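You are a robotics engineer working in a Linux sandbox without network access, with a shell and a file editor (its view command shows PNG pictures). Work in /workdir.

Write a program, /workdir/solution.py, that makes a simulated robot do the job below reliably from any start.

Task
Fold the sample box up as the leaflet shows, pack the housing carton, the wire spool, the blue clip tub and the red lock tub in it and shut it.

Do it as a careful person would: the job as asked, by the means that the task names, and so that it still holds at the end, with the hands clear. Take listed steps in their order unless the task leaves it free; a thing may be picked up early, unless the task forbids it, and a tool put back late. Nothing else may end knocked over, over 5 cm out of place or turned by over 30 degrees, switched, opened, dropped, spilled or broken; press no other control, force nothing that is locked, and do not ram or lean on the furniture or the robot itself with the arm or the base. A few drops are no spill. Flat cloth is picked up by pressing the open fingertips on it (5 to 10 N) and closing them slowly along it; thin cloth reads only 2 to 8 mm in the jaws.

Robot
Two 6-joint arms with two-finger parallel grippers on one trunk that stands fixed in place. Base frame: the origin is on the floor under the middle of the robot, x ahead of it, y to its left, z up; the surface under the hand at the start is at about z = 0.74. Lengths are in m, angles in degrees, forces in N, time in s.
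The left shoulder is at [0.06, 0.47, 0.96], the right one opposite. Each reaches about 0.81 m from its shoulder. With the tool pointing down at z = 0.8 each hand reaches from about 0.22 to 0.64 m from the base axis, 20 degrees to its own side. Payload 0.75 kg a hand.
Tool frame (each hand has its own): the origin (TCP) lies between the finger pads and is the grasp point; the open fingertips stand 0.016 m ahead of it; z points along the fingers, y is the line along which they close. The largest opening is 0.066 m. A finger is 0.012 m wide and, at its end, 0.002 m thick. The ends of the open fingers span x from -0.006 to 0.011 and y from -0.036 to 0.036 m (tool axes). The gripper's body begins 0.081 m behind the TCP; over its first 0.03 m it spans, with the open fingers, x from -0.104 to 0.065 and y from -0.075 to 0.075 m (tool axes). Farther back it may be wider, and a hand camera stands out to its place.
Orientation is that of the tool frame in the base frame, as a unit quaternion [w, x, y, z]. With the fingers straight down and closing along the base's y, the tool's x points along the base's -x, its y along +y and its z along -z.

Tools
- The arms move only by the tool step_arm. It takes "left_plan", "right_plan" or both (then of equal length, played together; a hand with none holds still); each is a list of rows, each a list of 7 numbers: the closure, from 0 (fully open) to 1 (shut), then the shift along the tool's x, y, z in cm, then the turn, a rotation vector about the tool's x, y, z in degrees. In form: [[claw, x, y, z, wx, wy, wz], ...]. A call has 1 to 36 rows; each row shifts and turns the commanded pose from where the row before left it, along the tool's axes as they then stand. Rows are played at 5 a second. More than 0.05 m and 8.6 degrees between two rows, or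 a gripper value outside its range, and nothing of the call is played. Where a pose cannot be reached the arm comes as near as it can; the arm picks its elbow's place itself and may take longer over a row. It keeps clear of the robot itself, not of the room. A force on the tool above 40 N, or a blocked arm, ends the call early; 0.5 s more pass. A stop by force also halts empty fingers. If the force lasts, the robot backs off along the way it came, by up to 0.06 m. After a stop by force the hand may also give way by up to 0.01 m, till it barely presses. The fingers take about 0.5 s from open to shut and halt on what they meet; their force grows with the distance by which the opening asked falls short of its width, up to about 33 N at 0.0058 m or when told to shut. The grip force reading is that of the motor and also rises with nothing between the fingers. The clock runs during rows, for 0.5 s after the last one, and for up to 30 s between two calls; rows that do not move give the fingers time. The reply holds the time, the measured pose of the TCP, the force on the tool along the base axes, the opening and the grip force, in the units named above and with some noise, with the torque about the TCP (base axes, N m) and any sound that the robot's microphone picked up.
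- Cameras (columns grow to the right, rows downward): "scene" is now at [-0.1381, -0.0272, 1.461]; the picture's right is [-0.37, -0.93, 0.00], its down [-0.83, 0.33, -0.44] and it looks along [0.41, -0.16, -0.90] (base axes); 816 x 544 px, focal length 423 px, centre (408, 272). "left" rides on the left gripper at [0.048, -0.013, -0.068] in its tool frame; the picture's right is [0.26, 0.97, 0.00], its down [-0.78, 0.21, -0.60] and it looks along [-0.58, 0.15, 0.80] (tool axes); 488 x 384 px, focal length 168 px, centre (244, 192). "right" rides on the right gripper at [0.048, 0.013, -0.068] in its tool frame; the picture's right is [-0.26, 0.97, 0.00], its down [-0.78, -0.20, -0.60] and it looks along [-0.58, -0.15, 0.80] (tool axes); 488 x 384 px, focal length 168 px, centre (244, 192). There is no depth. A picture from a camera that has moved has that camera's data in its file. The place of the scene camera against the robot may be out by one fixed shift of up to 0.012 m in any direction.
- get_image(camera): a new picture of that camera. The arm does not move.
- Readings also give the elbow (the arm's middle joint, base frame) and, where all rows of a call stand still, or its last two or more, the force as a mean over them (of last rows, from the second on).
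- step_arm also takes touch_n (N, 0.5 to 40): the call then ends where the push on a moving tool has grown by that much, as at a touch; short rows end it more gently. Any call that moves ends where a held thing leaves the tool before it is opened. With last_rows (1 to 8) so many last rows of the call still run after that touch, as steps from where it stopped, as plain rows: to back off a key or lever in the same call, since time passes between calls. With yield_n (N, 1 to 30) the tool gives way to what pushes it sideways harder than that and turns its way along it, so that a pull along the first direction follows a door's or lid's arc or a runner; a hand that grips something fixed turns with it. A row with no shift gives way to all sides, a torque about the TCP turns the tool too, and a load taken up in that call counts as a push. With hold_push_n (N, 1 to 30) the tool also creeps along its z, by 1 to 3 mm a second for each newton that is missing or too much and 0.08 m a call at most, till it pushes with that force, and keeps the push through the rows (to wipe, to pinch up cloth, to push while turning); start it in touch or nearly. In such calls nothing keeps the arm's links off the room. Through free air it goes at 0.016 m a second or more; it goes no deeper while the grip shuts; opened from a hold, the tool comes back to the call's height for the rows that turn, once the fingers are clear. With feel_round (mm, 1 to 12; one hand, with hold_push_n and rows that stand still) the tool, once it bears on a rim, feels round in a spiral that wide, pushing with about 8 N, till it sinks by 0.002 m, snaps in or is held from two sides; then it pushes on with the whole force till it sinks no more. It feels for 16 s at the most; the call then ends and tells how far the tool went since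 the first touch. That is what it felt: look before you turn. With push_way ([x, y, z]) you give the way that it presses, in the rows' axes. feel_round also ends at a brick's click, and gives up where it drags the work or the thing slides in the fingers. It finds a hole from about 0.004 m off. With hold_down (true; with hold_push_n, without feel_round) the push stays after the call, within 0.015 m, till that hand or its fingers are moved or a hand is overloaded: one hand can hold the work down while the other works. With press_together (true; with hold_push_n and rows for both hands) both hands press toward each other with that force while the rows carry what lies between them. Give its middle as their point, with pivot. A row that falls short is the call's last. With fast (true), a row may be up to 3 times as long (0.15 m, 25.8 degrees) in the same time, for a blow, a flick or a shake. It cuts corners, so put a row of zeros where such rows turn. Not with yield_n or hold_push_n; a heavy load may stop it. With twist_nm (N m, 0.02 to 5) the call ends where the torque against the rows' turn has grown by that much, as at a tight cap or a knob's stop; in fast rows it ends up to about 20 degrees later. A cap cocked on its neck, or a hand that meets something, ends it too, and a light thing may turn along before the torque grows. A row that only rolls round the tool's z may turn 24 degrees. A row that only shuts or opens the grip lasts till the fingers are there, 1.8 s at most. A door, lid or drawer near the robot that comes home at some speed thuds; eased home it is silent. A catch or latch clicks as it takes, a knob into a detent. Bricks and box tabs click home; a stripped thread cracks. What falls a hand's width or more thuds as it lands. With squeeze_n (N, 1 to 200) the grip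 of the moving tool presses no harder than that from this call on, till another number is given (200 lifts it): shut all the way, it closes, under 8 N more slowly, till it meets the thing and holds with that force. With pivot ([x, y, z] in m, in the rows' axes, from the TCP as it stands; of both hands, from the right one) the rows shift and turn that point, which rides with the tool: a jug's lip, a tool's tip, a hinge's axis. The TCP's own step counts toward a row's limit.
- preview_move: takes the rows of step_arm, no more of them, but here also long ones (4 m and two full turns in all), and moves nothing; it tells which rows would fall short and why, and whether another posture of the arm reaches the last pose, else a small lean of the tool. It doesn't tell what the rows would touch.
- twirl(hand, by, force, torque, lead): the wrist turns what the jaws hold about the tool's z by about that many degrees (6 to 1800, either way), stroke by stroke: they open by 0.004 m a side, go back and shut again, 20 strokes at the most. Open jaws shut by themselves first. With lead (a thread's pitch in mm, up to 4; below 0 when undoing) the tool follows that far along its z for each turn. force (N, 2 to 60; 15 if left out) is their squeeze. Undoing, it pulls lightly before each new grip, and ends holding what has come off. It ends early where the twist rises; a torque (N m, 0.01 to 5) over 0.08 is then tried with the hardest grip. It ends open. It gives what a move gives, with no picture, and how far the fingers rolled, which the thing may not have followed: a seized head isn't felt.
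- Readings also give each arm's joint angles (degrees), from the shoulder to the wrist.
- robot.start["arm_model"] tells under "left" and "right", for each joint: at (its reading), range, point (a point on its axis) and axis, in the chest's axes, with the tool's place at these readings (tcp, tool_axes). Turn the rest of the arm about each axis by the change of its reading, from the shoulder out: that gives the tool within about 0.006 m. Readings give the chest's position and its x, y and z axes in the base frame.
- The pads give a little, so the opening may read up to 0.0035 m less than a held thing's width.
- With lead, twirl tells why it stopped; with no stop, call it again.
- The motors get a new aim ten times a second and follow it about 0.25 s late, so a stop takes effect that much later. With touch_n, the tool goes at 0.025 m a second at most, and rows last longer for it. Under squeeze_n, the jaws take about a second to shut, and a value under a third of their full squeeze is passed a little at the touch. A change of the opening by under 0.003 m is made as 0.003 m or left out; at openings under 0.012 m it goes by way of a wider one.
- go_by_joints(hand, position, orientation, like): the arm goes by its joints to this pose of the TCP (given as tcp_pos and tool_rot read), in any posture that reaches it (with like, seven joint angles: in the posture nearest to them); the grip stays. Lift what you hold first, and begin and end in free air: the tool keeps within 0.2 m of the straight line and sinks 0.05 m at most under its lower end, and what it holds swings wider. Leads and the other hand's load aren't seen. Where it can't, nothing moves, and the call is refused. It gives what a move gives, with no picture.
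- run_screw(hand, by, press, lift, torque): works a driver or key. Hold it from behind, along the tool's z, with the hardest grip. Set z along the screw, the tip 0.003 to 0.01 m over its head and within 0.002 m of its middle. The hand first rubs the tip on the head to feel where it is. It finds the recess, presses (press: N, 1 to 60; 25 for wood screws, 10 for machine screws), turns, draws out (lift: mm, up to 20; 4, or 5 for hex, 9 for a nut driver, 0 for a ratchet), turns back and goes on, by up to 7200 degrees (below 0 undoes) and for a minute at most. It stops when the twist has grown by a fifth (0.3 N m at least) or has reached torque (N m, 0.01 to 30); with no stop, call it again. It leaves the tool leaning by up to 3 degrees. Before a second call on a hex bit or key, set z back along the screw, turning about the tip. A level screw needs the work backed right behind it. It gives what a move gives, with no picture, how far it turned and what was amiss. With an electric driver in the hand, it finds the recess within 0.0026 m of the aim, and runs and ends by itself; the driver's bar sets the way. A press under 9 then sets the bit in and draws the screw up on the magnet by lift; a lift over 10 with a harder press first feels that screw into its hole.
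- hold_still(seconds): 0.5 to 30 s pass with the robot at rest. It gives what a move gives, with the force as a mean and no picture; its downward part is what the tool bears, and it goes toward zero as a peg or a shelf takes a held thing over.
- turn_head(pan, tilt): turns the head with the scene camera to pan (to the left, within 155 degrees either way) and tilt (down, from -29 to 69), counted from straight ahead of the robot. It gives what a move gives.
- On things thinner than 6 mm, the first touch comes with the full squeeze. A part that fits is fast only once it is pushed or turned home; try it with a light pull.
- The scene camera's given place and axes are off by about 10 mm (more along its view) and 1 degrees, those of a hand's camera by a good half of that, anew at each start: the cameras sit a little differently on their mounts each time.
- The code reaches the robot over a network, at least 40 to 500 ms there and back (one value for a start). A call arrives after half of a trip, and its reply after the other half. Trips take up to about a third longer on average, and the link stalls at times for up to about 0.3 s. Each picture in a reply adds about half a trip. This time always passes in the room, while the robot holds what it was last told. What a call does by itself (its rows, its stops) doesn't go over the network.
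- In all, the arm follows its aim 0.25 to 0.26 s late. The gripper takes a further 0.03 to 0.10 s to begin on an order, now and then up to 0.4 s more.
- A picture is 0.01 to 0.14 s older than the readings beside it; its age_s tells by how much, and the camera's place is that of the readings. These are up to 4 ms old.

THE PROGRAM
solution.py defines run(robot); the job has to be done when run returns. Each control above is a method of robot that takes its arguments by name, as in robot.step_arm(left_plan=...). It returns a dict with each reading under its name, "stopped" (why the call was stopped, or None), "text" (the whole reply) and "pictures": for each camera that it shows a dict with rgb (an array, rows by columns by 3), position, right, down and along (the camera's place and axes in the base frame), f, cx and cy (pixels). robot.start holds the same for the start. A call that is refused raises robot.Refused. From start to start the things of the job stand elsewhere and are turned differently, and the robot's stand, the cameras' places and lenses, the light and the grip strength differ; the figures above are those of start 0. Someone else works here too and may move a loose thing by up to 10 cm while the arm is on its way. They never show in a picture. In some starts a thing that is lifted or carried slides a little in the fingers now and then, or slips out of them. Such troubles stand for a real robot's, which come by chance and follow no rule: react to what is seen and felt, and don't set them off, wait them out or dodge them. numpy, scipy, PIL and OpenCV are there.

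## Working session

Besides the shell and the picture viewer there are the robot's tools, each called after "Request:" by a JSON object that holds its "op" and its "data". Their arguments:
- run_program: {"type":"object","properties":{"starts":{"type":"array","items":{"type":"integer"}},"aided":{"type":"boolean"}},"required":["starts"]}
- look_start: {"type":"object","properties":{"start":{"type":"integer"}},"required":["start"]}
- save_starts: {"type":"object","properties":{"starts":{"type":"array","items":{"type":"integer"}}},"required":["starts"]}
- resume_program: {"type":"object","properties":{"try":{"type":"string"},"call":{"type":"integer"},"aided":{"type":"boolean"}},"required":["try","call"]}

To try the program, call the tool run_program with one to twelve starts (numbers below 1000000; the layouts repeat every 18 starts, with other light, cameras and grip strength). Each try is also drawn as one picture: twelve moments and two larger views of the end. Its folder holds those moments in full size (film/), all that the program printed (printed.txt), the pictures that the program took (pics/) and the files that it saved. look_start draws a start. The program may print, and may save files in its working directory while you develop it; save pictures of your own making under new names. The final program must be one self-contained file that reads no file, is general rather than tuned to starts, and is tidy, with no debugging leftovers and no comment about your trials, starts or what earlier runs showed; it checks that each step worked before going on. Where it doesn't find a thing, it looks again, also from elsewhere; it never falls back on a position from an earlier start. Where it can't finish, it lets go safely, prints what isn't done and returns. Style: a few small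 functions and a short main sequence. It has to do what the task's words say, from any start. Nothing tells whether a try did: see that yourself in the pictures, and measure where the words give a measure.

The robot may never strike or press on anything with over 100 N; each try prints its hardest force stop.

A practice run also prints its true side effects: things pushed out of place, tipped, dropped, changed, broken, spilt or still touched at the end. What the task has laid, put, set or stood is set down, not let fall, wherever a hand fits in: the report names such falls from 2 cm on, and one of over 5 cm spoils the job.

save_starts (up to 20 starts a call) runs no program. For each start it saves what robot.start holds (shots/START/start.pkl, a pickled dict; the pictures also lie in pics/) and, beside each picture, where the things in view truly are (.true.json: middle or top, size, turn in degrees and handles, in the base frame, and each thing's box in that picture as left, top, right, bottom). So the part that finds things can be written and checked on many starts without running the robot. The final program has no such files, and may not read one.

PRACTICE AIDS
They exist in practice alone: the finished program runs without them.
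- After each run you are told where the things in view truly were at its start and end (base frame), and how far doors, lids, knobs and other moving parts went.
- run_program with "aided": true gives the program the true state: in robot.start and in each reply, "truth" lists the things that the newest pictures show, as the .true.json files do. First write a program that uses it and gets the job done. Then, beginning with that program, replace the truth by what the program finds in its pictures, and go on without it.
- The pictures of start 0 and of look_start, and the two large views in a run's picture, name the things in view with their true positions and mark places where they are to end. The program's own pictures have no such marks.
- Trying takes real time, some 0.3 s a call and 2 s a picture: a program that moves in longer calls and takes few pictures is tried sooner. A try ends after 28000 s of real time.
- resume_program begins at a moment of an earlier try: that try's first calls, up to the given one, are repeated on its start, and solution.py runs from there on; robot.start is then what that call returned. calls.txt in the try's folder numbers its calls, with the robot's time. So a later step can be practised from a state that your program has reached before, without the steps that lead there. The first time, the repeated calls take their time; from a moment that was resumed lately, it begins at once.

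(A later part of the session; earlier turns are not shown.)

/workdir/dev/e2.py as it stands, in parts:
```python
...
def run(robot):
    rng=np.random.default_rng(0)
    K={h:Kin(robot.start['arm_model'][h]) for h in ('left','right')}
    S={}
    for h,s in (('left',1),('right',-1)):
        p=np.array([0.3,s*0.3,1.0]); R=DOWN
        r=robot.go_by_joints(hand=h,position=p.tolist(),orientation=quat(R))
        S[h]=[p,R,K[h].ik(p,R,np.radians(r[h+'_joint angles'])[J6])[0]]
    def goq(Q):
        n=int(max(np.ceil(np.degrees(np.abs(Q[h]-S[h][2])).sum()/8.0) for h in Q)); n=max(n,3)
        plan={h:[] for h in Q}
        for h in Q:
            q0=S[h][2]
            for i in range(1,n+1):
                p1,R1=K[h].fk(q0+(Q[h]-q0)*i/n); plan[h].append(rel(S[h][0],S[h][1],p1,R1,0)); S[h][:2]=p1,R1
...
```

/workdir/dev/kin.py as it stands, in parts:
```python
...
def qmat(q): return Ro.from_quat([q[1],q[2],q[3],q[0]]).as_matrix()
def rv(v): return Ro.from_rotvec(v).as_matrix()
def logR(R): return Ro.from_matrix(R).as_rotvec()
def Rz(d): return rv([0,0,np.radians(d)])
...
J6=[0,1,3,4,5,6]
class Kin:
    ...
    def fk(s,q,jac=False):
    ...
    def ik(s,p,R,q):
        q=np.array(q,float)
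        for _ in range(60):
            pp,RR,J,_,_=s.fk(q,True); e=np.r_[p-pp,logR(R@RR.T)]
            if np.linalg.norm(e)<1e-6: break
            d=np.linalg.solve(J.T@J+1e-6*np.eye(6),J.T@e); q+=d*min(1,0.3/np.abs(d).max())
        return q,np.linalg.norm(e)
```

```bash
cd /workdir/dev; cat > a2.py <<'E'
from kin import *
import sys,glob
np.set_printoptions(precision=2,suppress=True,linewidth=200)
for f in ('004_start12','004_start17'):
  m,L=pickle.load(open(f'../runs/{f}/log.pkl','rb'))
  for h in ('left','right'):
    K=Kin(m[h]); E=[];D=[];G=[];T=[]
    for i in range(1,len(L)):
        qc=L[i][0][h]; r=L[i][1]; dq=qc-L[i-1][0][h]
        q=np.radians(r[h+'_joint angles'])[J6]; q,_=K.ik(np.array(r[h+'_tcp_pos']),qmat(r[h+'_tool_rot']),q)
        q=np.radians(r[h+'_joint angles'])[J6]
        p,R,J,P,A=K.fk(q,True)
        pts=[P[2],P[4],p]
        g=[[ (np.cross(x-P[j],[0,0,-1])@A[j]) if j<[2,4,6][k] else 0 for k,x in enumerate(pts)]+[np.cross(R[:,0],[0,0,-1])@A[j]] for j in range(6)]
        E.append(np.degrees(q-qc)); D.append(np.degrees(dq)); G.append(g); T.append(J.T@np.r_[r[h+'_contact_force'],r[h+'_moment']])
    E,D,G,T=map(np.array,(E,D,G,T))
    print(f,h)
    for j in range(6):
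        ok=np.abs(D[:,j])>2.0
        g=G[:,j,2]
        X=np.c_[np.ones(len(E)),np.sign(D[:,j]),g,g*np.sign(D[:,j])] if j in(1,2,4) else np.c_[np.ones(len(E)),np.sign(D[:,j]),g] if j==3 else np.c_[np.ones(len(E)),np.sign(D[:,j])]
        c=np.linalg.lstsq(X[ok],E[ok,j],rcond=None)[0]
        X2=np.c_[np.ones(len(E)),E[:,j],g]; c2=np.linalg.lstsq(X2,T[:,j],rcond=None)[0]
        print(' j',j,'fit',c,'res %.2f'%np.std(E[ok,j]-X[ok]@c),'g range',g.min().round(2),g.max().round(2),' tau fit',c2,'res %.2f'%np.std(T[:,j]-X2@c2))
E
python3 a2.py
```

```text
004_start12 left
 j 0 fit [ 0.03 -0.21] res 0.16 g range 0.0 0.0  tau fit [0.13 1.17 0.  ] res 0.52
 j 1 fit [-0.08 -0.23  2.71 -1.94] res 0.17 g range 0.33 0.56  tau fit [-1.44  1.08  1.86] res 1.01
 j 2 fit [-0.38 -0.65  1.86  0.46] res 0.20 g range 0.28 0.38  tau fit [-1.09  5.04 -0.21] res 1.33
 j 3 fit [-0.09 -0.21  2.08] res 0.32 g range -0.08 0.06  tau fit [0.01 0.18 1.59] res 0.25
 j 4 fit [ 0.06 -0.27  0.98 -0.27] res 0.24 g range -0.0 0.1  tau fit [-0.63 -0.36 12.1 ] res 1.44
 j 5 fit [ 0.02 -0.26] res 0.36 g range -0.0 0.0  tau fit [  -0.      0.01 -226.93] res 0.05
004_start12 right
 j 0 fit [ 0.07 -0.2 ] res 0.16 g range 0.0 0.0  tau fit [-0.05  1.39  0.  ] res 0.78
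 j 1 fit [-0.66 -0.28  3.83 -1.74] res 0.19 g range 0.29 0.58  tau fit [-0.9   1.17  0.48] res 1.14
 j 2 fit [ 0.87 -1.05 -1.53  1.67] res 0.22 g range 0.28 0.39  tau fit [-3.94  5.66  6.48] res 1.57
 j 3 fit [-0.11 -0.16  3.27] res 0.35 g range -0.07 0.07  tau fit [ 0.02  0.12 -1.05] res 0.28
 j 4 fit [ 0.09 -0.66  1.57  4.56] res 0.22 g range 0.03 0.11  tau fit [-1.34  1.   16.82] res 1.65
 j 5 fit [ 0.2  -0.21] res 0.48 g range -0.0 0.0  tau fit [   0.01    0.01 -235.4 ] res 0.07
004_start17 left
 j 0 fit [ 0.03 -0.17] res 0.12 g range 0.0 0.0  tau fit [0.08 0.84 0.  ] res 0.68
 j 1 fit [ 0.08 -0.34  2.41 -1.49] res 0.15 g range 0.33 0.56  tau fit [-1.44  1.01  2.28] res 1.17
 j 2 fit [ 0.2  -0.4   0.02 -0.35] res 0.15 g range 0.28 0.38  tau fit [-1.85  5.89  2.22] res 1.22
 j 3 fit [-0.05 -0.16  3.57] res 0.36 g range -0.08 0.06  tau fit [-0.05  0.06  2.11] res 0.26
 j 4 fit [ 0.16 -0.31  0.61  0.37] res 0.19 g range -0.0 0.1  tau fit [-0.64 -0.45 15.73] res 1.58
 j 5 fit [ 0.01 -0.23] res 0.43 g range 0.0 0.0  tau fit [   0.01    0.03 -870.6 ] res 0.06
004_start17 right
 j 0 fit [ 0.05 -0.16] res 0.15 g range 0.0 0.0  tau fit [-0.1   0.86  0.  ] res 0.70
 j 1 fit [-0.42 -0.18  3.23 -1.72] res 0.14 g range 0.29 0.58  tau fit [-1.16  1.06  1.13] res 1.16
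 j 2 fit [ 0.11  0.3   0.65 -2.2 ] res 0.19 g range 0.28 0.39  tau fit [-1.42  5.91 -1.1 ] res 1.24
 j 3 fit [-0.08 -0.2   2.14] res 0.31 g range -0.07 0.07  tau fit [ 0.02  0.1  -0.19] res 0.25
 j 4 fit [-0.13 -0.27  4.51  0.23] res 0.21 g range 0.03 0.11  tau fit [-0.51  1.6   3.58] res 1.45
 j 5 fit [ 0.15 -0.28] res 0.43 g range -0.0 0.0  tau fit [   0.01    0.03 -150.46] res 0.06
```

```bash
cd /workdir/runs/004_start12/pics; python3 -c "
from PIL import Image; import glob
fs=[f for f in sorted(glob.glob('*.png')) if not f.startswith('000')][:9]
W=Image.new('RGB',(488*3,384*3))
for j,f in enumerate(fs): W.paste(Image.open(f),((j%3)*488,(j//3)*384))
W.save('/workdir/v/a.png'); print(fs)"
```

```text
['006_right.png', '011_right.png', '016_left.png', '021_left.png', '026_right.png', '031_right.png', '036_left.png', '041_left.png', '046_right.png']
```

View /workdir/v/a.png

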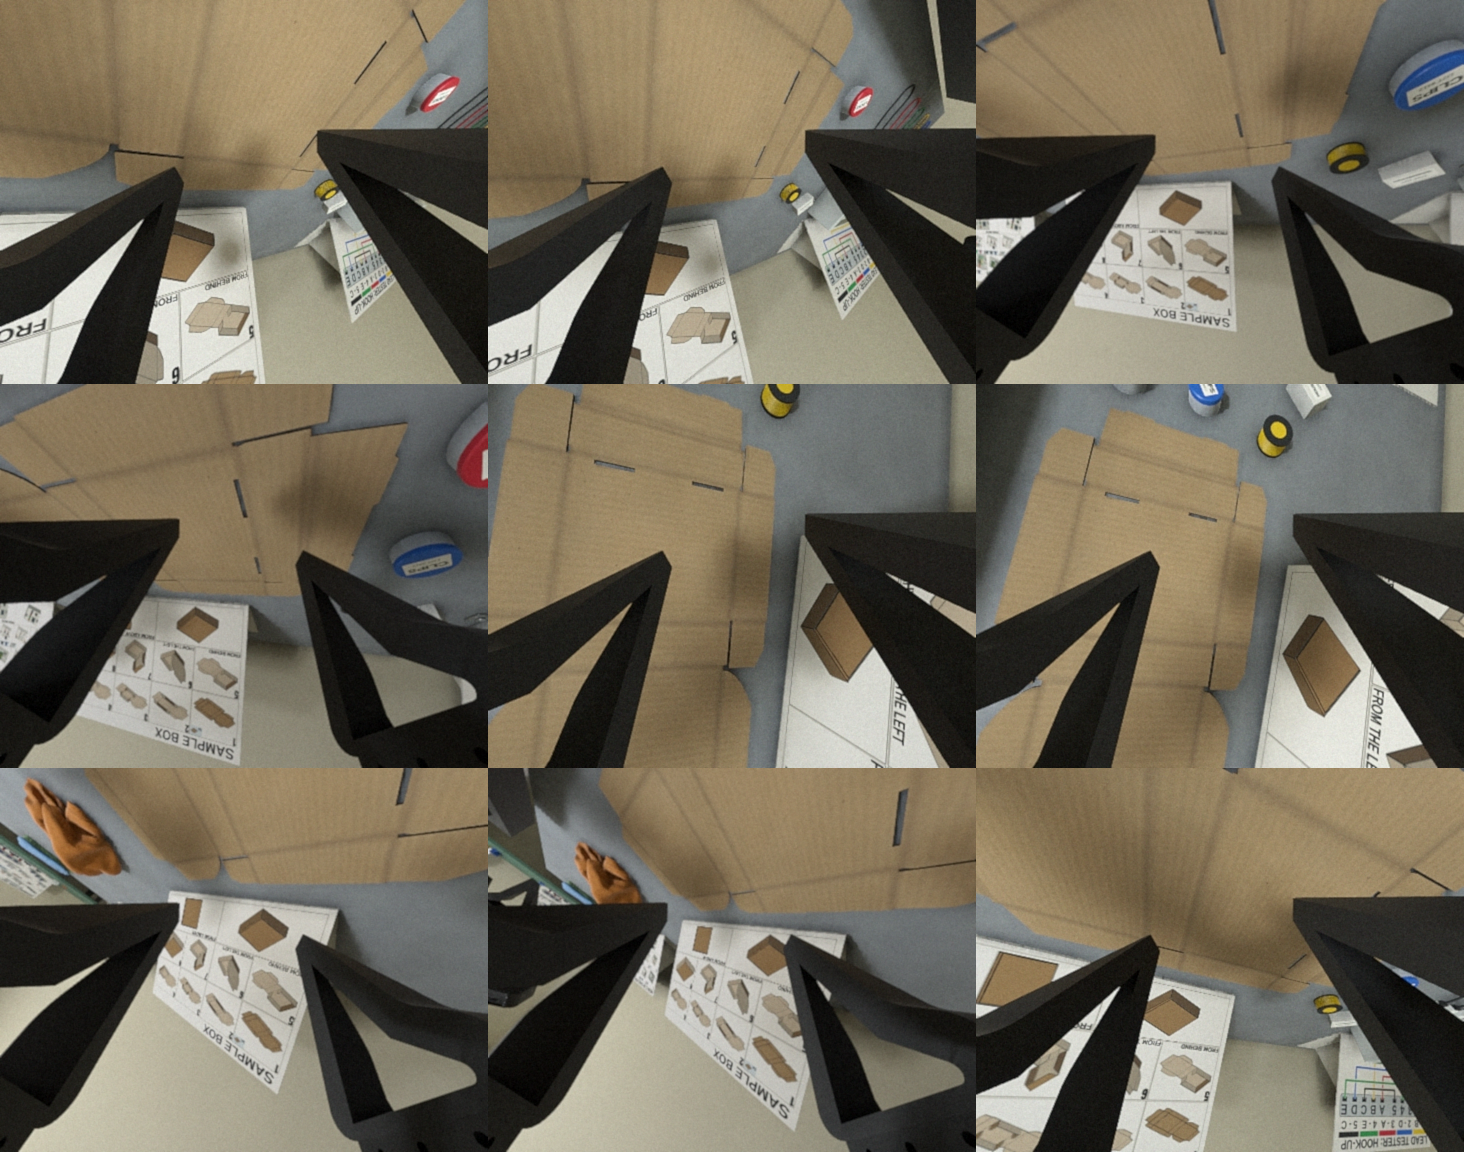

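```bash
cd /workdir/dev; cat > rect.py <<'E'
import numpy as np, cv2, json
from kin import *
def load(path):
    d=json.load(open(path.replace('.png','.json'))); d['rgb']=cv2.imread(path)[:,:,::-1].copy(); return d
def cam(d): return np.array(d['position'],float),Ro.from_matrix(np.c_[d['right'],d['down'],d['along']]).as_matrix()
def rectify(d,C,Rc,box,xr,yr,s,z=0.743):
    Y,X=np.meshgrid(np.arange(yr[1],yr[0],-1/s),np.arange(xr[1],xr[0],-1/s))
    P=np.stack([X,Y,0*X],-1)/1000@Rz(box[2]).T+[box[0],box[1],z]
    Q=(P-C)@Rc; u=d['f']*Q[...,0]/Q[...,2]+d['cx']-.5; v=d['f']*Q[...,1]/Q[...,2]+d['cy']-.5
    u[Q[...,2]<0]=-9
    return cv2.remap(d['rgb'],u.astype('f4'),v.astype('f4'),cv2.INTER_CUBIC)
if __name__=='__main__':
    d=load('../runs/002_start12/pics/003_scene.png'); C,R=cam(d)
    im=rectify(d,C,R,(0.366,-0.006,1),(-160,160),(-350,210),3)
    for y in range(-350,211,50): cv2.line(im,(int((210-y)*3),0),(int((210-y)*3),15),(255,0,0)); cv2.putText(im,str(y),(int((210-y)*3),28),0,.5,(255,0,0))
    for x in range(-150,151,50): cv2.line(im,(0,int((160-x)*3)),(15,int((160-x)*3)),(255,0,0)); cv2.putText(im,str(x),(15,int((160-x)*3)),0,.5,(255,0,0))
    cv2.imwrite('../v/a.png',im[:,:,::-1])
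E
python3 rect.py
```

```text
(no output)
```

View /workdir/v/a.png

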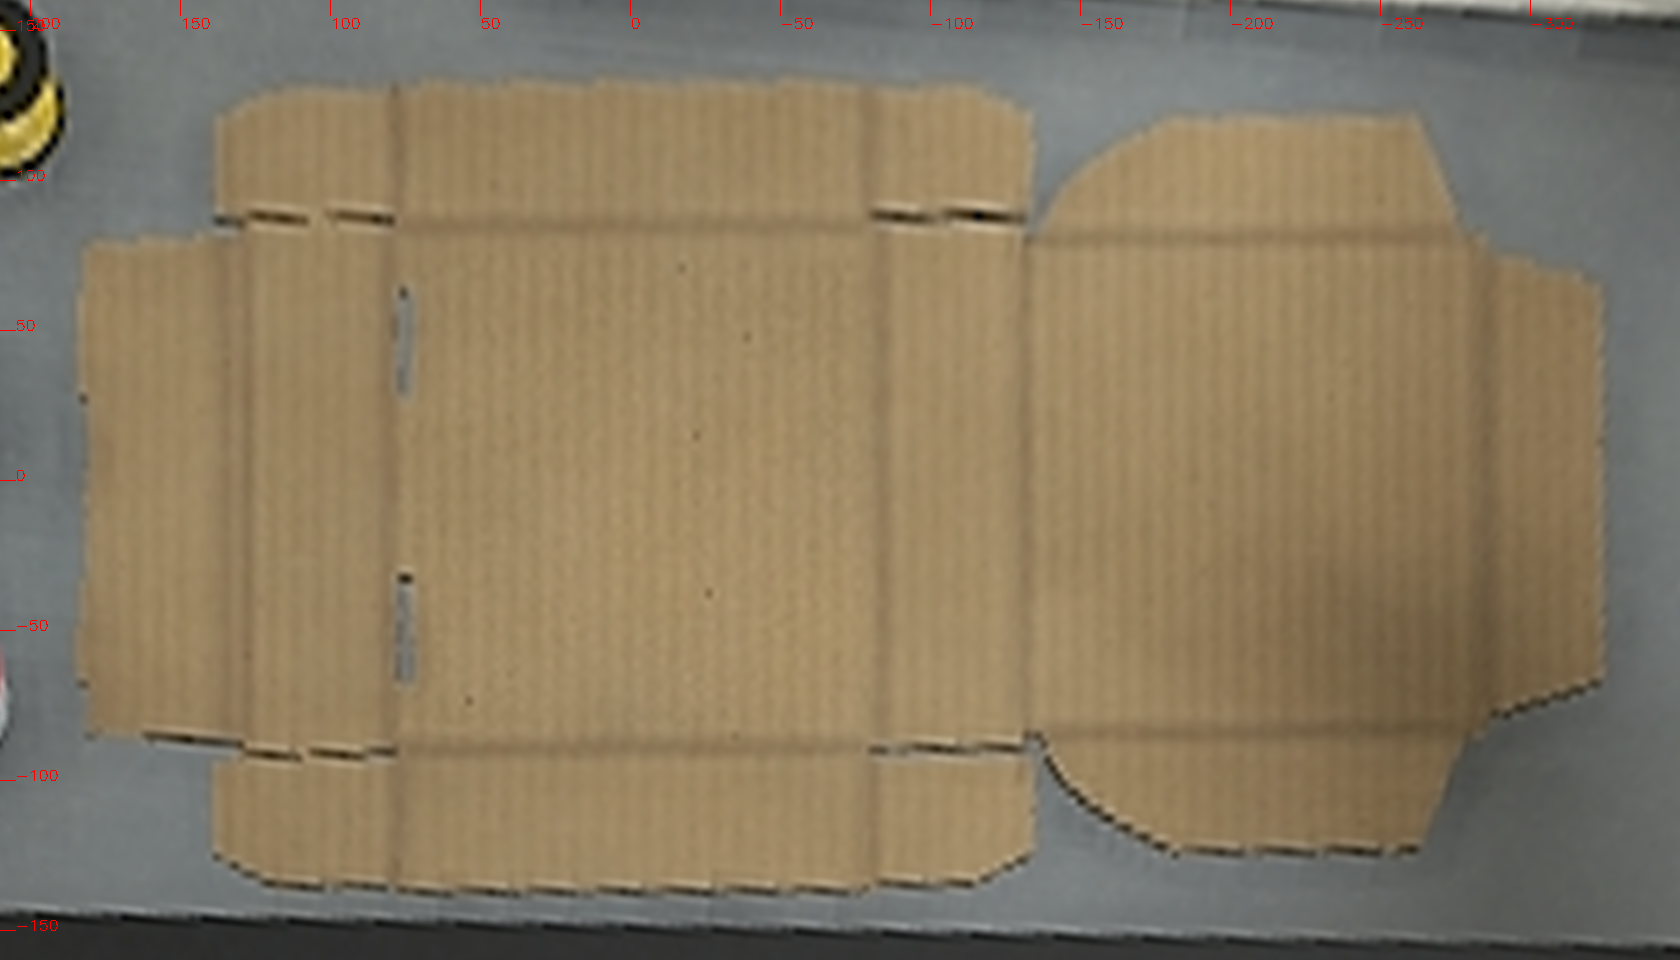

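```bash
cd /workdir/runs; python3 -c "
from PIL import Image
W=Image.new('RGB',(1600,1100))
W.paste(Image.open('004_start12/pics/021_left.png').crop((150,0,450,200)).resize((800,533),Image.BICUBIC),(0,0))
W.paste(Image.open('004_start17/pics/021_left.png').crop((150,0,450,200)).resize((800,533),Image.BICUBIC),(800,0))
W.paste(Image.open('004_start12/pics/026_right.png').crop((50,0,350,210)).resize((800,560),Image.BICUBIC),(0,540))
W.paste(Image.open('004_start17/pics/026_right.png').crop((50,0,350,210)).resize((800,560),Image.BICUBIC),(800,540))
W.save('/workdir/v/a.png')"
```

```text
(no output)
```

View /workdir/v/a.png

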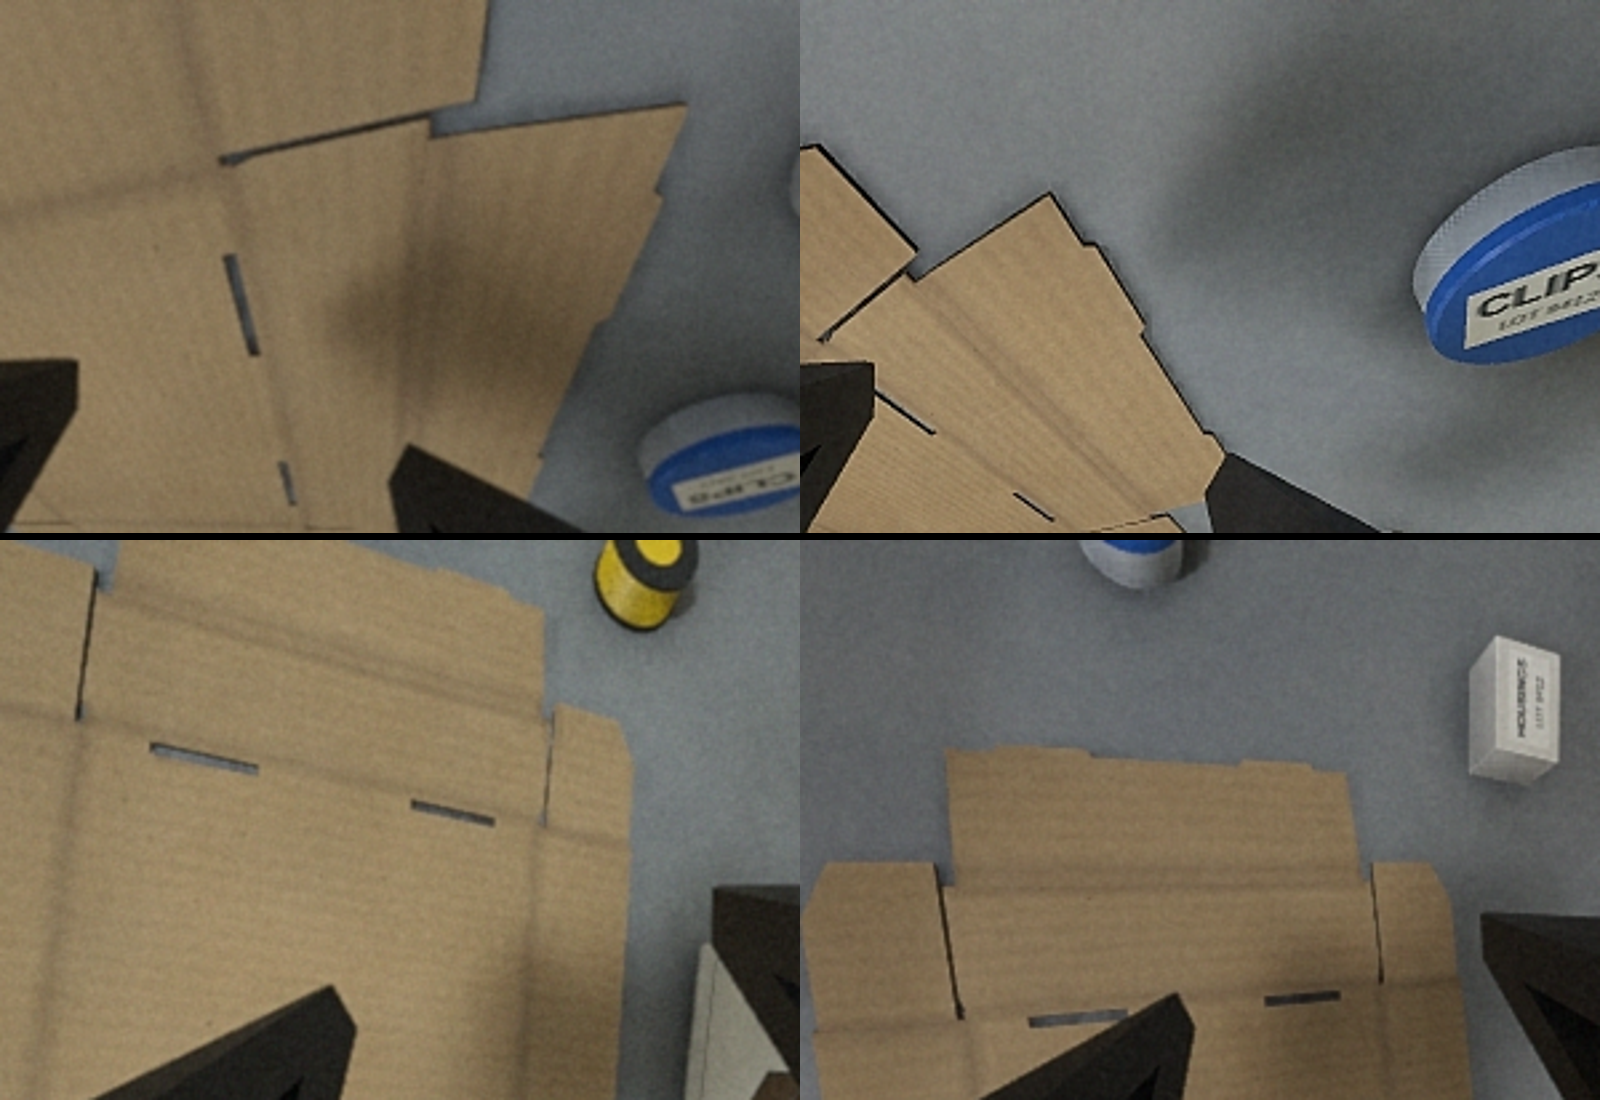

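```bash
cd /workdir/dev; cat > model.py <<'E'
import numpy as np, cv2
from kin import *
THICK=0.003
G0=dict(side=133.7,eo=132.5,ei=88.5,fe=138,fc=121,fx=123,be=133,bc=115,bx=123,wx=86.5,ix=81.5,ie=181.3,tab=184,t0=29,t1=66,s0=29,s1=66,sa=72.5,sb=77.5,
 bw=86.5,w0=135,w1x=100,w1y=147,w2x=112,w2y=163,wo=121,w3=180,w4=261,w5=275,f0=77,f1=66,fl=321)
def build(g):
    from types import SimpleNamespace as N
    g=N(**g)
    P={}
    def add(n,parent,pivot,axis,poly,free):
        P[n]=dict(parent=parent,pivot=np.r_[pivot,0]/1000,axis=np.r_[axis,0.],poly=np.array(poly,float)/1000,free=[np.array(f,float)/1000 for f in free])
    mir=lambda pts:[(-x,y) for x,y in pts][::-1]
    slot=[(g.s0,g.sa),(g.s0,g.sb),(g.s1,g.sb),(g.s1,g.sa),(g.s0,g.sa)]
    add('base',None,(0,0),(0,0),[(-86.5,-81.5),(86.5,-81.5),(86.5,81.5),(-86.5,81.5)],[slot,mir(slot)])
    add('front','base',(0,81.5),(1,0),[(-g.wx,81.5),(g.wx,81.5),(g.wx,128.5),(-g.wx,128.5)],[[(g.wx,81.5),(g.wx,128.5)],[(-g.wx,128.5),(-g.wx,81.5)]])
    add('top','front',(0,128.5),(1,0),[(-g.wx,128.5),(g.wx,128.5),(g.wx,135.3),(-g.wx,135.3)],[[(g.wx,128.5),(g.wx,135.3)],[(-g.wx,135.3),(-g.wx,128.5)]])
    e=[(g.ix,135.3),(g.ix,g.ie),(g.t1,g.ie),(g.t1,g.tab),(g.t0,g.tab),(g.t0,g.ie)]
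    add('inner','top',(0,135.3),(1,0),[(-g.ix,135.3),(g.ix,135.3),(g.ix,g.ie),(-g.ix,g.ie)],[e+mir(e)])
    add('back','base',(0,-81.5),(-1,0),[(-g.bw,-128.6),(g.bw,-128.6),(g.bw,-81.5),(-g.bw,-81.5)],[[(g.bw,-128.6),(g.bw,-81.5)],[(-g.bw,-81.5),(-g.bw,-128.6)]])
    add('lid','back',(0,-128.6),(-1,0),[(-82,-281.5),(82,-281.5),(82,-128.6),(-82,-128.6)],[])
    e=[(-g.f0,-281.5),(-g.f1,-g.fl),(g.f1,-g.fl),(g.f0,-281.5)]
    add('flap','lid',(0,-281.5),(-1,0),e,[e])
    for s,t in ((1,'L'),(-1,'R')):
        m=(lambda p:p) if s>0 else mir
        add('side'+t,'base',(s*86.5,0),(0,-s),m([(86.5,-78),(g.side,-78),(g.side,78),(86.5,78)]),[m([(g.side,-78),(g.side,78)])])
        e=m([(g.eo,78),(g.eo,g.fc),(g.fx,g.fe),(g.ei,g.fe),(g.ei,78)]); add('fear'+t,'side'+t,(0,78),(1,0),e,[e])
        e=m([(g.ei,-78),(g.ei,-g.be),(g.bx,-g.be),(g.eo,-g.bc),(g.eo,-78)]); add('bear'+t,'side'+t,(0,-78),(-1,0),e,[e])
        e=m([(82,-g.w5),(g.wo,-g.w4),(g.wo,-g.w3),(g.w2x,-g.w2y),(g.w1x,-g.w1y),(82,-g.w0)]); add('wing'+t,'lid',(s*82,0),(0,-s),e,[e])
    return P
class Model:
    def __init__(s,g=G0,counts=None):
        s.P=build(g); s.names=list(s.P); s.hinges=s.names[1:]
        pts=[];out=[];pan=[];s.counts=[]; k=0
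        for i,n in enumerate(s.names):
            for line in s.P[n]['free']:
                for a,b in zip(line[:-1],line[1:]):
                    L=np.linalg.norm(b-a); m=int(L/.004) if counts is None else counts[k]; k+=1; s.counts.append(m)
                    for t in (np.arange(m)+1)/(m+1):
                        pts.append(a+t*(b-a)); out.append(np.array([b[1]-a[1],a[0]-b[0]])/L); pan.append(i)
        s.pts=np.c_[pts,np.zeros(len(pts))]; s.out=np.c_[out,np.zeros(len(pts))]; s.pan=np.array(pan)
        s.anc=np.zeros((len(s.names),len(s.names)),bool)
        for i,n in enumerate(s.names):
            while n: s.anc[i,s.names.index(n)]=True; n=s.P[n]['parent']
    def pose(s,ang):
        T={'base':(np.eye(3),np.zeros(3))}
        for n in s.hinges:
            p=s.P[n]; R,t=T[p['parent']]; r=rv(p['axis']*np.radians(ang.get(n,0))); T[n]=(R@r,t+R@(p['pivot']-r@p['pivot']))
        return T
    def hits(s,T,C,D,skip=None):
        """ray C+t*D: smallest t>0 at which a panel is met"""
        best=np.full(len(D),np.inf)
        for i,n in enumerate(s.names):
            R,t=T[n]; c=R.T@(C-t); d=D@R
            with np.errstate(all='ignore'):
                k=(np.sign(c[2])*THICK/2-c[2])/d[:,2]; q=c[:2]+k[:,None]*d[:,:2]; ok=k>0
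                poly=s.P[n]['poly']
                for a,b in zip(poly,np.roll(poly,-1,0)): ok&=(b[0]-a[0])*(q[:,1]-a[1])-(b[1]-a[1])*(q[:,0]-a[0])>0
            if skip is not None: ok&=skip!=i
            best=np.where(ok&(k<best),k,best)
        return best
    def edges(s,ang,C):
        T=s.pose(ang); R=np.array([T[n][0] for n in s.names])[s.pan]; t=np.array([T[n][1] for n in s.names])[s.pan]
        X=np.einsum('nij,nj->ni',R,s.pts)+t; O=np.einsum('nij,nj->ni',R,s.out); N=R[:,:,2]
        N=N*np.sign(((C-X)*N).sum(1))[:,None]; X=X+N*THICK/2
        return T,X,O,N
def project(pic,C,Rc,X):
    Q=(X-C)@Rc; z=np.maximum(Q[:,2],1e-4)
    return np.c_[pic['f']*Q[:,0]/z+pic['cx']-.5,pic['f']*Q[:,1]/z+pic['cy']-.5],Q
def sample(img,uv):
    return cv2.remap(img,uv[...,0].astype('f4'),uv[...,1].astype('f4'),cv2.INTER_LINEAR,borderMode=cv2.BORDER_REPLICATE)
def prep(pic):
    if 'tan' in pic: return
    im=cv2.GaussianBlur(pic['rgb'].astype('f4'),(0,0),.6); r,g,b=im.transpose(2,0,1)
    sm=cv2.GaussianBlur(im,(0,0),1.0); S=sm.sum(2)+15
    a=(sm[...,0]-sm[...,2])/S; c=(sm[...,0]-sm[...,1])/S
    card=(a>.11)&(a<.33)&(c>.025)&(c<.15)&(S>130)
    pic['card']=card.astype('f4'); pic['tan']=np.maximum(r-b,0)+.15*g
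    pic['grey']=im.mean(2)
    dark=cv2.morphologyEx(((sm.max(2)<62)&(sm[...,0]-sm[...,2]<20)).astype('u1'),cv2.MORPH_OPEN,np.ones((7,7),'u1'))
    pic['dark']=cv2.dilate(dark,np.ones((7,7),'u1')).astype('f4')
def measure(M,pic,C,Rc,ang,reach):
    T,X,O,N=M.edges(ang,C); uv,Q=project(pic,C,Rc,X); H,W=pic['tan'].shape
    V=X-C; V/=np.linalg.norm(V,axis=1)[:,None]
    ok=(Q[:,2]>.02)&(uv[:,0]>3)&(uv[:,0]<W-4)&(uv[:,1]>3)&(uv[:,1]<H-4)&(np.abs((V*N).sum(1))>.15)
    ok&=M.hits(T,C,X-C,M.pan)>.99
    tg=project(pic,C,Rc,X+np.cross(N,O)*1e-4)[0]-uv; n=np.c_[tg[:,1],-tg[:,0]]; n/=np.linalg.norm(n,axis=1)[:,None]+1e-12
    n*=np.sign(((project(pic,C,Rc,X+O*1e-4)[0]-uv)*n).sum(1))[:,None]
    i=np.flatnonzero(ok)
    if len(i)<3: return T,X,n,i[:0],np.zeros(0),np.zeros(0)
    d=np.arange(-reach-3,reach+3.1,.5); L=uv[i,None]+d[None,:,None]*n[i,None]
    tan=sample(pic['tan'],L); card=sample(pic['card'],L); dark=sample(pic['dark'],L)
    drop=(tan[:,4:-8]-tan[:,8:-4])/(tan[:,4:-8]+10); raw=tan[:,4:-8]-tan[:,8:-4]; dd=d[6:-6]
    inside=(L[:,6:-6,0]>1)&(L[:,6:-6,0]<W-2)&(L[:,6:-6,1]>1)&(L[:,6:-6,1]<H-2)
    good=(card[:,:-12]>.5)&(dark[:,6:-6]<.1)&(drop>.15)&inside
    sc=np.where(good,raw,0)*np.exp(-.5*(dd/reach)**2*1.5)
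    k=sc.argmax(1); j=np.arange(len(i)); f=(sc[j,k]>0)&(k>0)&(k<len(dd)-1)&(sample(pic['dark'],uv[i,None])[:,0]<.1)
    k=np.clip(k,1,len(dd)-2); a,b,c=raw[j,k-1],raw[j,k],raw[j,k+1]
    off=dd[k]+.5*np.clip(.5*(a-c)/np.minimum(a-2*b+c,-1e-6),-1,1)
    seen=sample(pic['dark'],uv[i,None])[:,0]<.1
    return T,X,n,i[f],off[f],i[seen]
def fit(M,pic,C,Rc,ang={},sig={},st=.01,sr=4,reaches=(24,16,10,6,4,3,2),about=None):
    prep(pic); C=C.copy(); Rc=Rc.copy(); ang0=dict(ang); ang={n:ang.get(n,0.) for n in M.hinges}; free=[n for n in M.hinges if sig.get(n,0)>0]
    x=np.zeros(6+len(free)); W=1/np.r_[[st]*3,[np.radians(sr)]*3,[np.radians(sig[n]) for n in free]]**2
    for reach in reaches:
        T,X,n,i,off,seen=measure(M,pic,C,Rc,ang,reach)
        if len(i)<8: return None
        uv,Q=project(pic,C,Rc,X[i]); f=pic['f']
        g=np.c_[n[i]*f/Q[:,2:],-(n[i]*Q[:,:2]).sum(1)*f/Q[:,2]**2]@Rc.T
        o=C if about is None else about
        J=[-g,-np.cross(X[i]-o,g)]
        for h in free:
            R,t=T[h]; p=M.P[h]; J.append(((np.cross(R@p['axis'],X[i]-(R@p['pivot']+t))*g).sum(1)*M.anc[M.pan[i],M.names.index(h)])[:,None])
        J=np.concatenate(J,1); dx=np.zeros(len(x))
        for k in range(8):
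            s=max(.5,reach*.5*.8**k); r=off-J@dx; w=1/(1+(r/s)**2)**2/max(s,1.5)**2
            A=J.T@(J*w[:,None])+np.diag(W); dx=np.linalg.solve(A,J.T@(w*off)-W*x)
        x+=dx; dR=rv(dx[3:6]); C=o+dR@(C-o)+dx[:3]; Rc=dR@Rc
        if about is not None: about=about+dx[:3]
        for h,d in zip(free,dx[6:]): ang[h]+=np.degrees(d)
    r=off-J@dx; inl=np.abs(r)<1
    return dict(C=C,R=Rc,ang=ang,n=int(inl.sum()),seen=len(seen),rms=float(np.sqrt(np.mean(r[inl]**2))) if inl.any() else 9,cov=np.linalg.inv(A),i=i,r=r,nrm=n[i],X=X[i],x=x,free=free)
def draw(M,pic,C,Rc,ang,s=2,res=None):
    im=cv2.resize(pic['rgb'],None,fx=s,fy=s,interpolation=cv2.INTER_CUBIC)
    T,X,O,N=M.edges(ang,C); uv,Q=project(pic,C,Rc,X); ok=(Q[:,2]>.02)&(M.hits(T,C,X-C,M.pan)>.99)
    good=set() if res is None else set(res['i'][np.abs(res['r'])<1])
    for k in np.flatnonzero(ok):
        u=(uv[k]+.5)*s-.5
        if np.abs(u).max()<5000: cv2.circle(im,(int(round(u[0])),int(round(u[1]))),1,(0,255,0) if k in good else (255,0,0),-1)
    return im
E
cat > a3.py <<'E'
from model import *
from rect import load,cam
np.set_printoptions(precision=1,suppress=True,linewidth=200)
M=Model(); ims=[]; OUT=[]
for f,box in (('004_start12',(0.366,-0.006,1)),('004_start17',(0.405,-0.088,13))):
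    m,L=pickle.load(open(f'../runs/{f}/log.pkl','rb')); B=Rz(box[2]); o=np.array([box[0],box[1],.7415])
    for q,r in L:
        if 'pic' not in r: continue
        h,pic=r['pic']; C,R=cam(pic); p=np.array(r[h+'_tcp_pos']); Rt=qmat(r[h+'_tool_rot'])
        best=None
        for w in [np.zeros(3)]+list(np.r_[np.eye(3),-np.eye(3)]*.06):
            z=fit(M,pic,B.T@(p+rv(w)@(C-p)-o),B.T@rv(w)@R,about=B.T@(p-o),st=.02,sr=6)
            if z and (best is None or z['n']>best['n']): best=z
        z=best
        if z is None: print('none'); continue
        Rn=B@z['R']; Cn=B@z['C']+o; dR=Rn@R.T; pn=Cn+dR@(p-C)
        print(f[-2:],h[0],z['n'],z['seen'],'%.2f'%z['rms'],'dp',(pn-p)*1000,'rot',np.degrees(logR(dR)),'tool',np.degrees(Rt.T@logR(dR)),'sd',np.sqrt(np.diag(z['cov']))[:3]*1000,np.array(r[h+'_joint angles'])[J6])
        ims.append(draw(M,pic,z['C'],z['R'],z['ang'],1,z)); OUT.append((f,h,r,pic,z,pn,dR@Rt))
pickle.dump(OUT,open('fits.pkl','wb'))
cv2.imwrite('../v/a.png',np.vstack([np.hstack(ims[i:i+4]) for i in range(0,12,4)])[:,:,::-1])
E
time python3 a3.py
```

```text
12 r 185 242 0.35 dp [10.8  4.3 -9. ] rot [0.2 1.9 0.2] tool [-1.3  1.3  0.7] sd [1.  0.7 0.7] [ 43.4  27.1 100.1  28.2  32.2 -16.4]
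12 r 186 247 0.41 dp [ 9.2  5.8 -8.4] rot [0.6 1.8 0.6] tool [-1.5  1.2  0.4] sd [1.5 1.2 0.9] [ 43.4  24.  100.4  35.8  39.8 -16.3]
12 l 157 197 0.35 dp [7.5 9.5 1.2] rot [-4.4  5.   8.6] tool [  1.7   2.7 -10.4] sd [1.1 0.8 0.7] [ 64.3  21.6 104.1 -34.8  36.7  50.8]
12 l 202 285 0.38 dp [10.3  9.5  2.7] rot [-3.8  4.9  8.8] tool [  1.9   2.1 -10.4] sd [0.3 0.6 0.6] [ 64.6  21.4 111.4 -26.8  29.6  50.4]
12 r 233 304 0.42 dp [  4.7  -4.  -15. ] rot [0.4 2.2 1.4] tool [2.1 1.6 0.4] sd [0.8 0.7 0.5] [44.1 29.9 94.7 47.6 26.6 70.9]
12 r 274 358 0.41 dp [  4.4  -4.1 -14.1] rot [0.5 2.1 1.5] tool [2.  1.7 0.3] sd [0.8 0.6 0.4] [44.3 32.2 87.8 47.2 33.8 71.6]
12 l 204 226 0.34 dp [10.2  8.8 10.9] rot [-4.6  4.5  8.3] tool [ -0.4  -2.4 -10.2] sd [1.2 1.  2.2] [ 49.9  23.7 100.9  34.9  16.  -24.4]
12 l 231 251 0.41 dp [13.5  4.6 11.7] rot [-3.8  5.4  8.6] tool [  0.1  -2.4 -10.6] sd [1.6 1.  1.8] [ 50.   23.7 100.7  42.4  23.4 -35.8]
12 r 170 202 0.38 dp [ 16.2  -3.4 -10.8] rot [-2.3  1.2 -1.3] tool [1.4 2.4 0.7] sd [2.1 2.6 1.7] [ 62.   25.3  98.  -15.8  45.   35.4]
12 r 166 203 0.30 dp [ 18.1  -6.2 -10.1] rot [-1.9  1.9 -1. ] tool [0.8 2.7 0.6] sd [1.7 1.5 0.6] [ 59.5  22.5  98.3 -15.7  45.6  35.9]
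12 l 107 136 0.28 dp [ 2.2 10.1  0.8] rot [-4.8  2.5  8.2] tool [ 0.8  0.1 -9.8] sd [3.2 0.9 1.3] [ 55.2  19.4 110.  -30.2  28.2  44.6]
12 l 212 251 0.40 dp [9.4 9.3 4.7] rot [-5.1  4.6  8.4] tool [  0.7   0.4 -10.9] sd [1.6 0.6 1. ] [ 52.4  16.8 109.4 -22.8  20.7  33.5]
12 r 201 295 0.31 dp [16.1 -3.6 -9.5] rot [-1.7  1.9 -0.7] tool [0.2 2.6 0.6] sd [0.6 0.5 0.6] [ 56.   11.4 121.8 -12.6  28.9  22.8]
12 r 173 251 0.41 dp [ 16.4  -1.9 -10. ] rot [-1.6  1.7 -0.8] tool [0.7 2.2 0.8] sd [0.5 0.9 0.5] [ 53.   11.5 121.5  -4.7  21.3  23. ]
12 l 190 240 0.39 dp [12.8  5.7  5.8] rot [-3.9  4.7  8.1] tool [ 3.7  0.1 -9.5] sd [1.8 0.4 0.4] [42.7 28.6 94.3 34.5 39.9 21.7]
12 l 189 211 0.35 dp [12.9  4.3  7.7] rot [-3.8  4.8  8.4] tool [ 3.4 -0.3 -9.9] sd [1.6 0.5 0.6] [43.1 29.  93.6 26.5 40.3 10.7]
17 r 166 230 0.41 dp [-2.1  0.6 -3.1] rot [-2.3 -0.7  0.5] tool [ 1.9  1.1 -1. ] sd [0.8 0.8 0.5] [ 43.4  26.9 100.4  28.2  32.2 -16.4]
17 r 172 214 0.36 dp [ 0.2 -0.9 -5.1] rot [-2.5 -0.3  1.4] tool [ 1.8  1.7 -1.3] sd [1.2 1.  1. ] [ 43.3  24.  100.8  36.   39.8 -16.3]
17 l 273 329 0.33 dp [ 6.3 -3.8 -0.6] rot [-1.9  0.3 -2.5] tool [ 2.6 -1.3  1.3] sd [0.6 0.4 0.7] [ 64.5  21.8 103.6 -34.3  37.4  50.5]
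17 l 265 341 0.33 dp [ 5.7 -3.4  0.3] rot [-2.1  0.1 -2. ] tool [ 2.4 -1.2  1.1] sd [0.5 0.4 0.7] [ 64.5  21.5 111.3 -26.6  29.6  50.3]
17 r 239 322 0.41 dp [-9.6  1.5 -4.5] rot [-1.6 -0.2  1.6] tool [ 1.4 -0.8 -1.6] sd [1.2 0.6 0.3] [44.2 29.9 94.4 47.2 26.6 71.6]
17 r 212 293 0.43 dp [-9.3  0.2 -5.1] rot [-1.9 -0.4  1.4] tool [ 1.4 -1.2 -1.4] sd [1.4 0.9 0.4] [44.2 32.4 87.7 47.6 34.2 71.3]
17 l 292 342 0.35 dp [ 6.6 -4.8  4.4] rot [-1.2 -2.7  0.4] tool [-0.8 -2.7  1. ] sd [1.1 0.4 1. ] [ 50.   23.8 100.6  34.   16.  -23.3]
17 l 327 363 0.39 dp [ 6.8 -5.9  2.1] rot [-1.5 -2.6  0.3] tool [-0.8 -2.7  1.2] sd [1.1 0.3 0.5] [ 49.8  23.6 101.1  43.   23.5 -36.6]
17 r 217 307 0.36 dp [4.3 2.6 2.9] rot [-1.8 -2.2  0.2] tool [ 2.6 -0.7 -0.9] sd [0.3 0.6 0.6] [ 62.   25.3  98.1 -15.8  45.2  35.3]
17 r 225 302 0.37 dp [4.5 2.1 3.9] rot [-1.9 -1.8  0.1] tool [ 2.4 -0.5 -0.9] sd [0.5 0.7 0.7] [ 59.5  22.5  98.2 -15.6  45.6  35.8]
17 l 182 215 0.37 dp [ 6.2 -4.8 -1.8] rot [-1.9 -0.6 -1.7] tool [ 1.8 -1.7  0.8] sd [1.  0.4 0.8] [ 55.   19.4 110.2 -29.8  27.9  44.1]
17 l 246 274 0.36 dp [ 3.8 -6.1  2.5] rot [-1.7 -1.5 -1.3] tool [ 1.1 -2.3  0.9] sd [1.3 0.4 0.8] [ 52.5  16.6 109.8 -22.5  20.5  33.1]
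17 r 229 287 0.38 dp [ 2.2 -0.2  3.1] rot [-1.7 -1.4  1. ] tool [ 1.8  0.1 -1.7] sd [0.3 0.9 0.8] [ 55.8  11.4 122.  -12.4  28.7  22.5]
17 r 233 309 0.41 dp [0.2 0.3 2.7] rot [-1.9 -0.7  1. ] tool [ 1.4  0.7 -1.7] sd [0.3 0.8 0.6] [ 52.9  11.6 121.6  -3.5  21.3  21.5]
17 l 210 225 0.31 dp [ 6.6 -1.5 -2.4] rot [-1.1 -2.8  0.3] tool [ 1.2 -2.5  1.2] sd [1.4 0.3 0.8] [42.7 28.8 94.4 34.5 39.7 21.7]
17 l 250 280 0.35 dp [ 7.5 -3.  -2.3] rot [-1.6 -2.5 -0.1] tool [ 1.  -2.6  1.1] sd [1.  0.3 0.6] [42.6 28.9 93.7 26.4 40.3 10.2]
real	0m5.950s
user	0m5.568s
sys	0m0.457s
```

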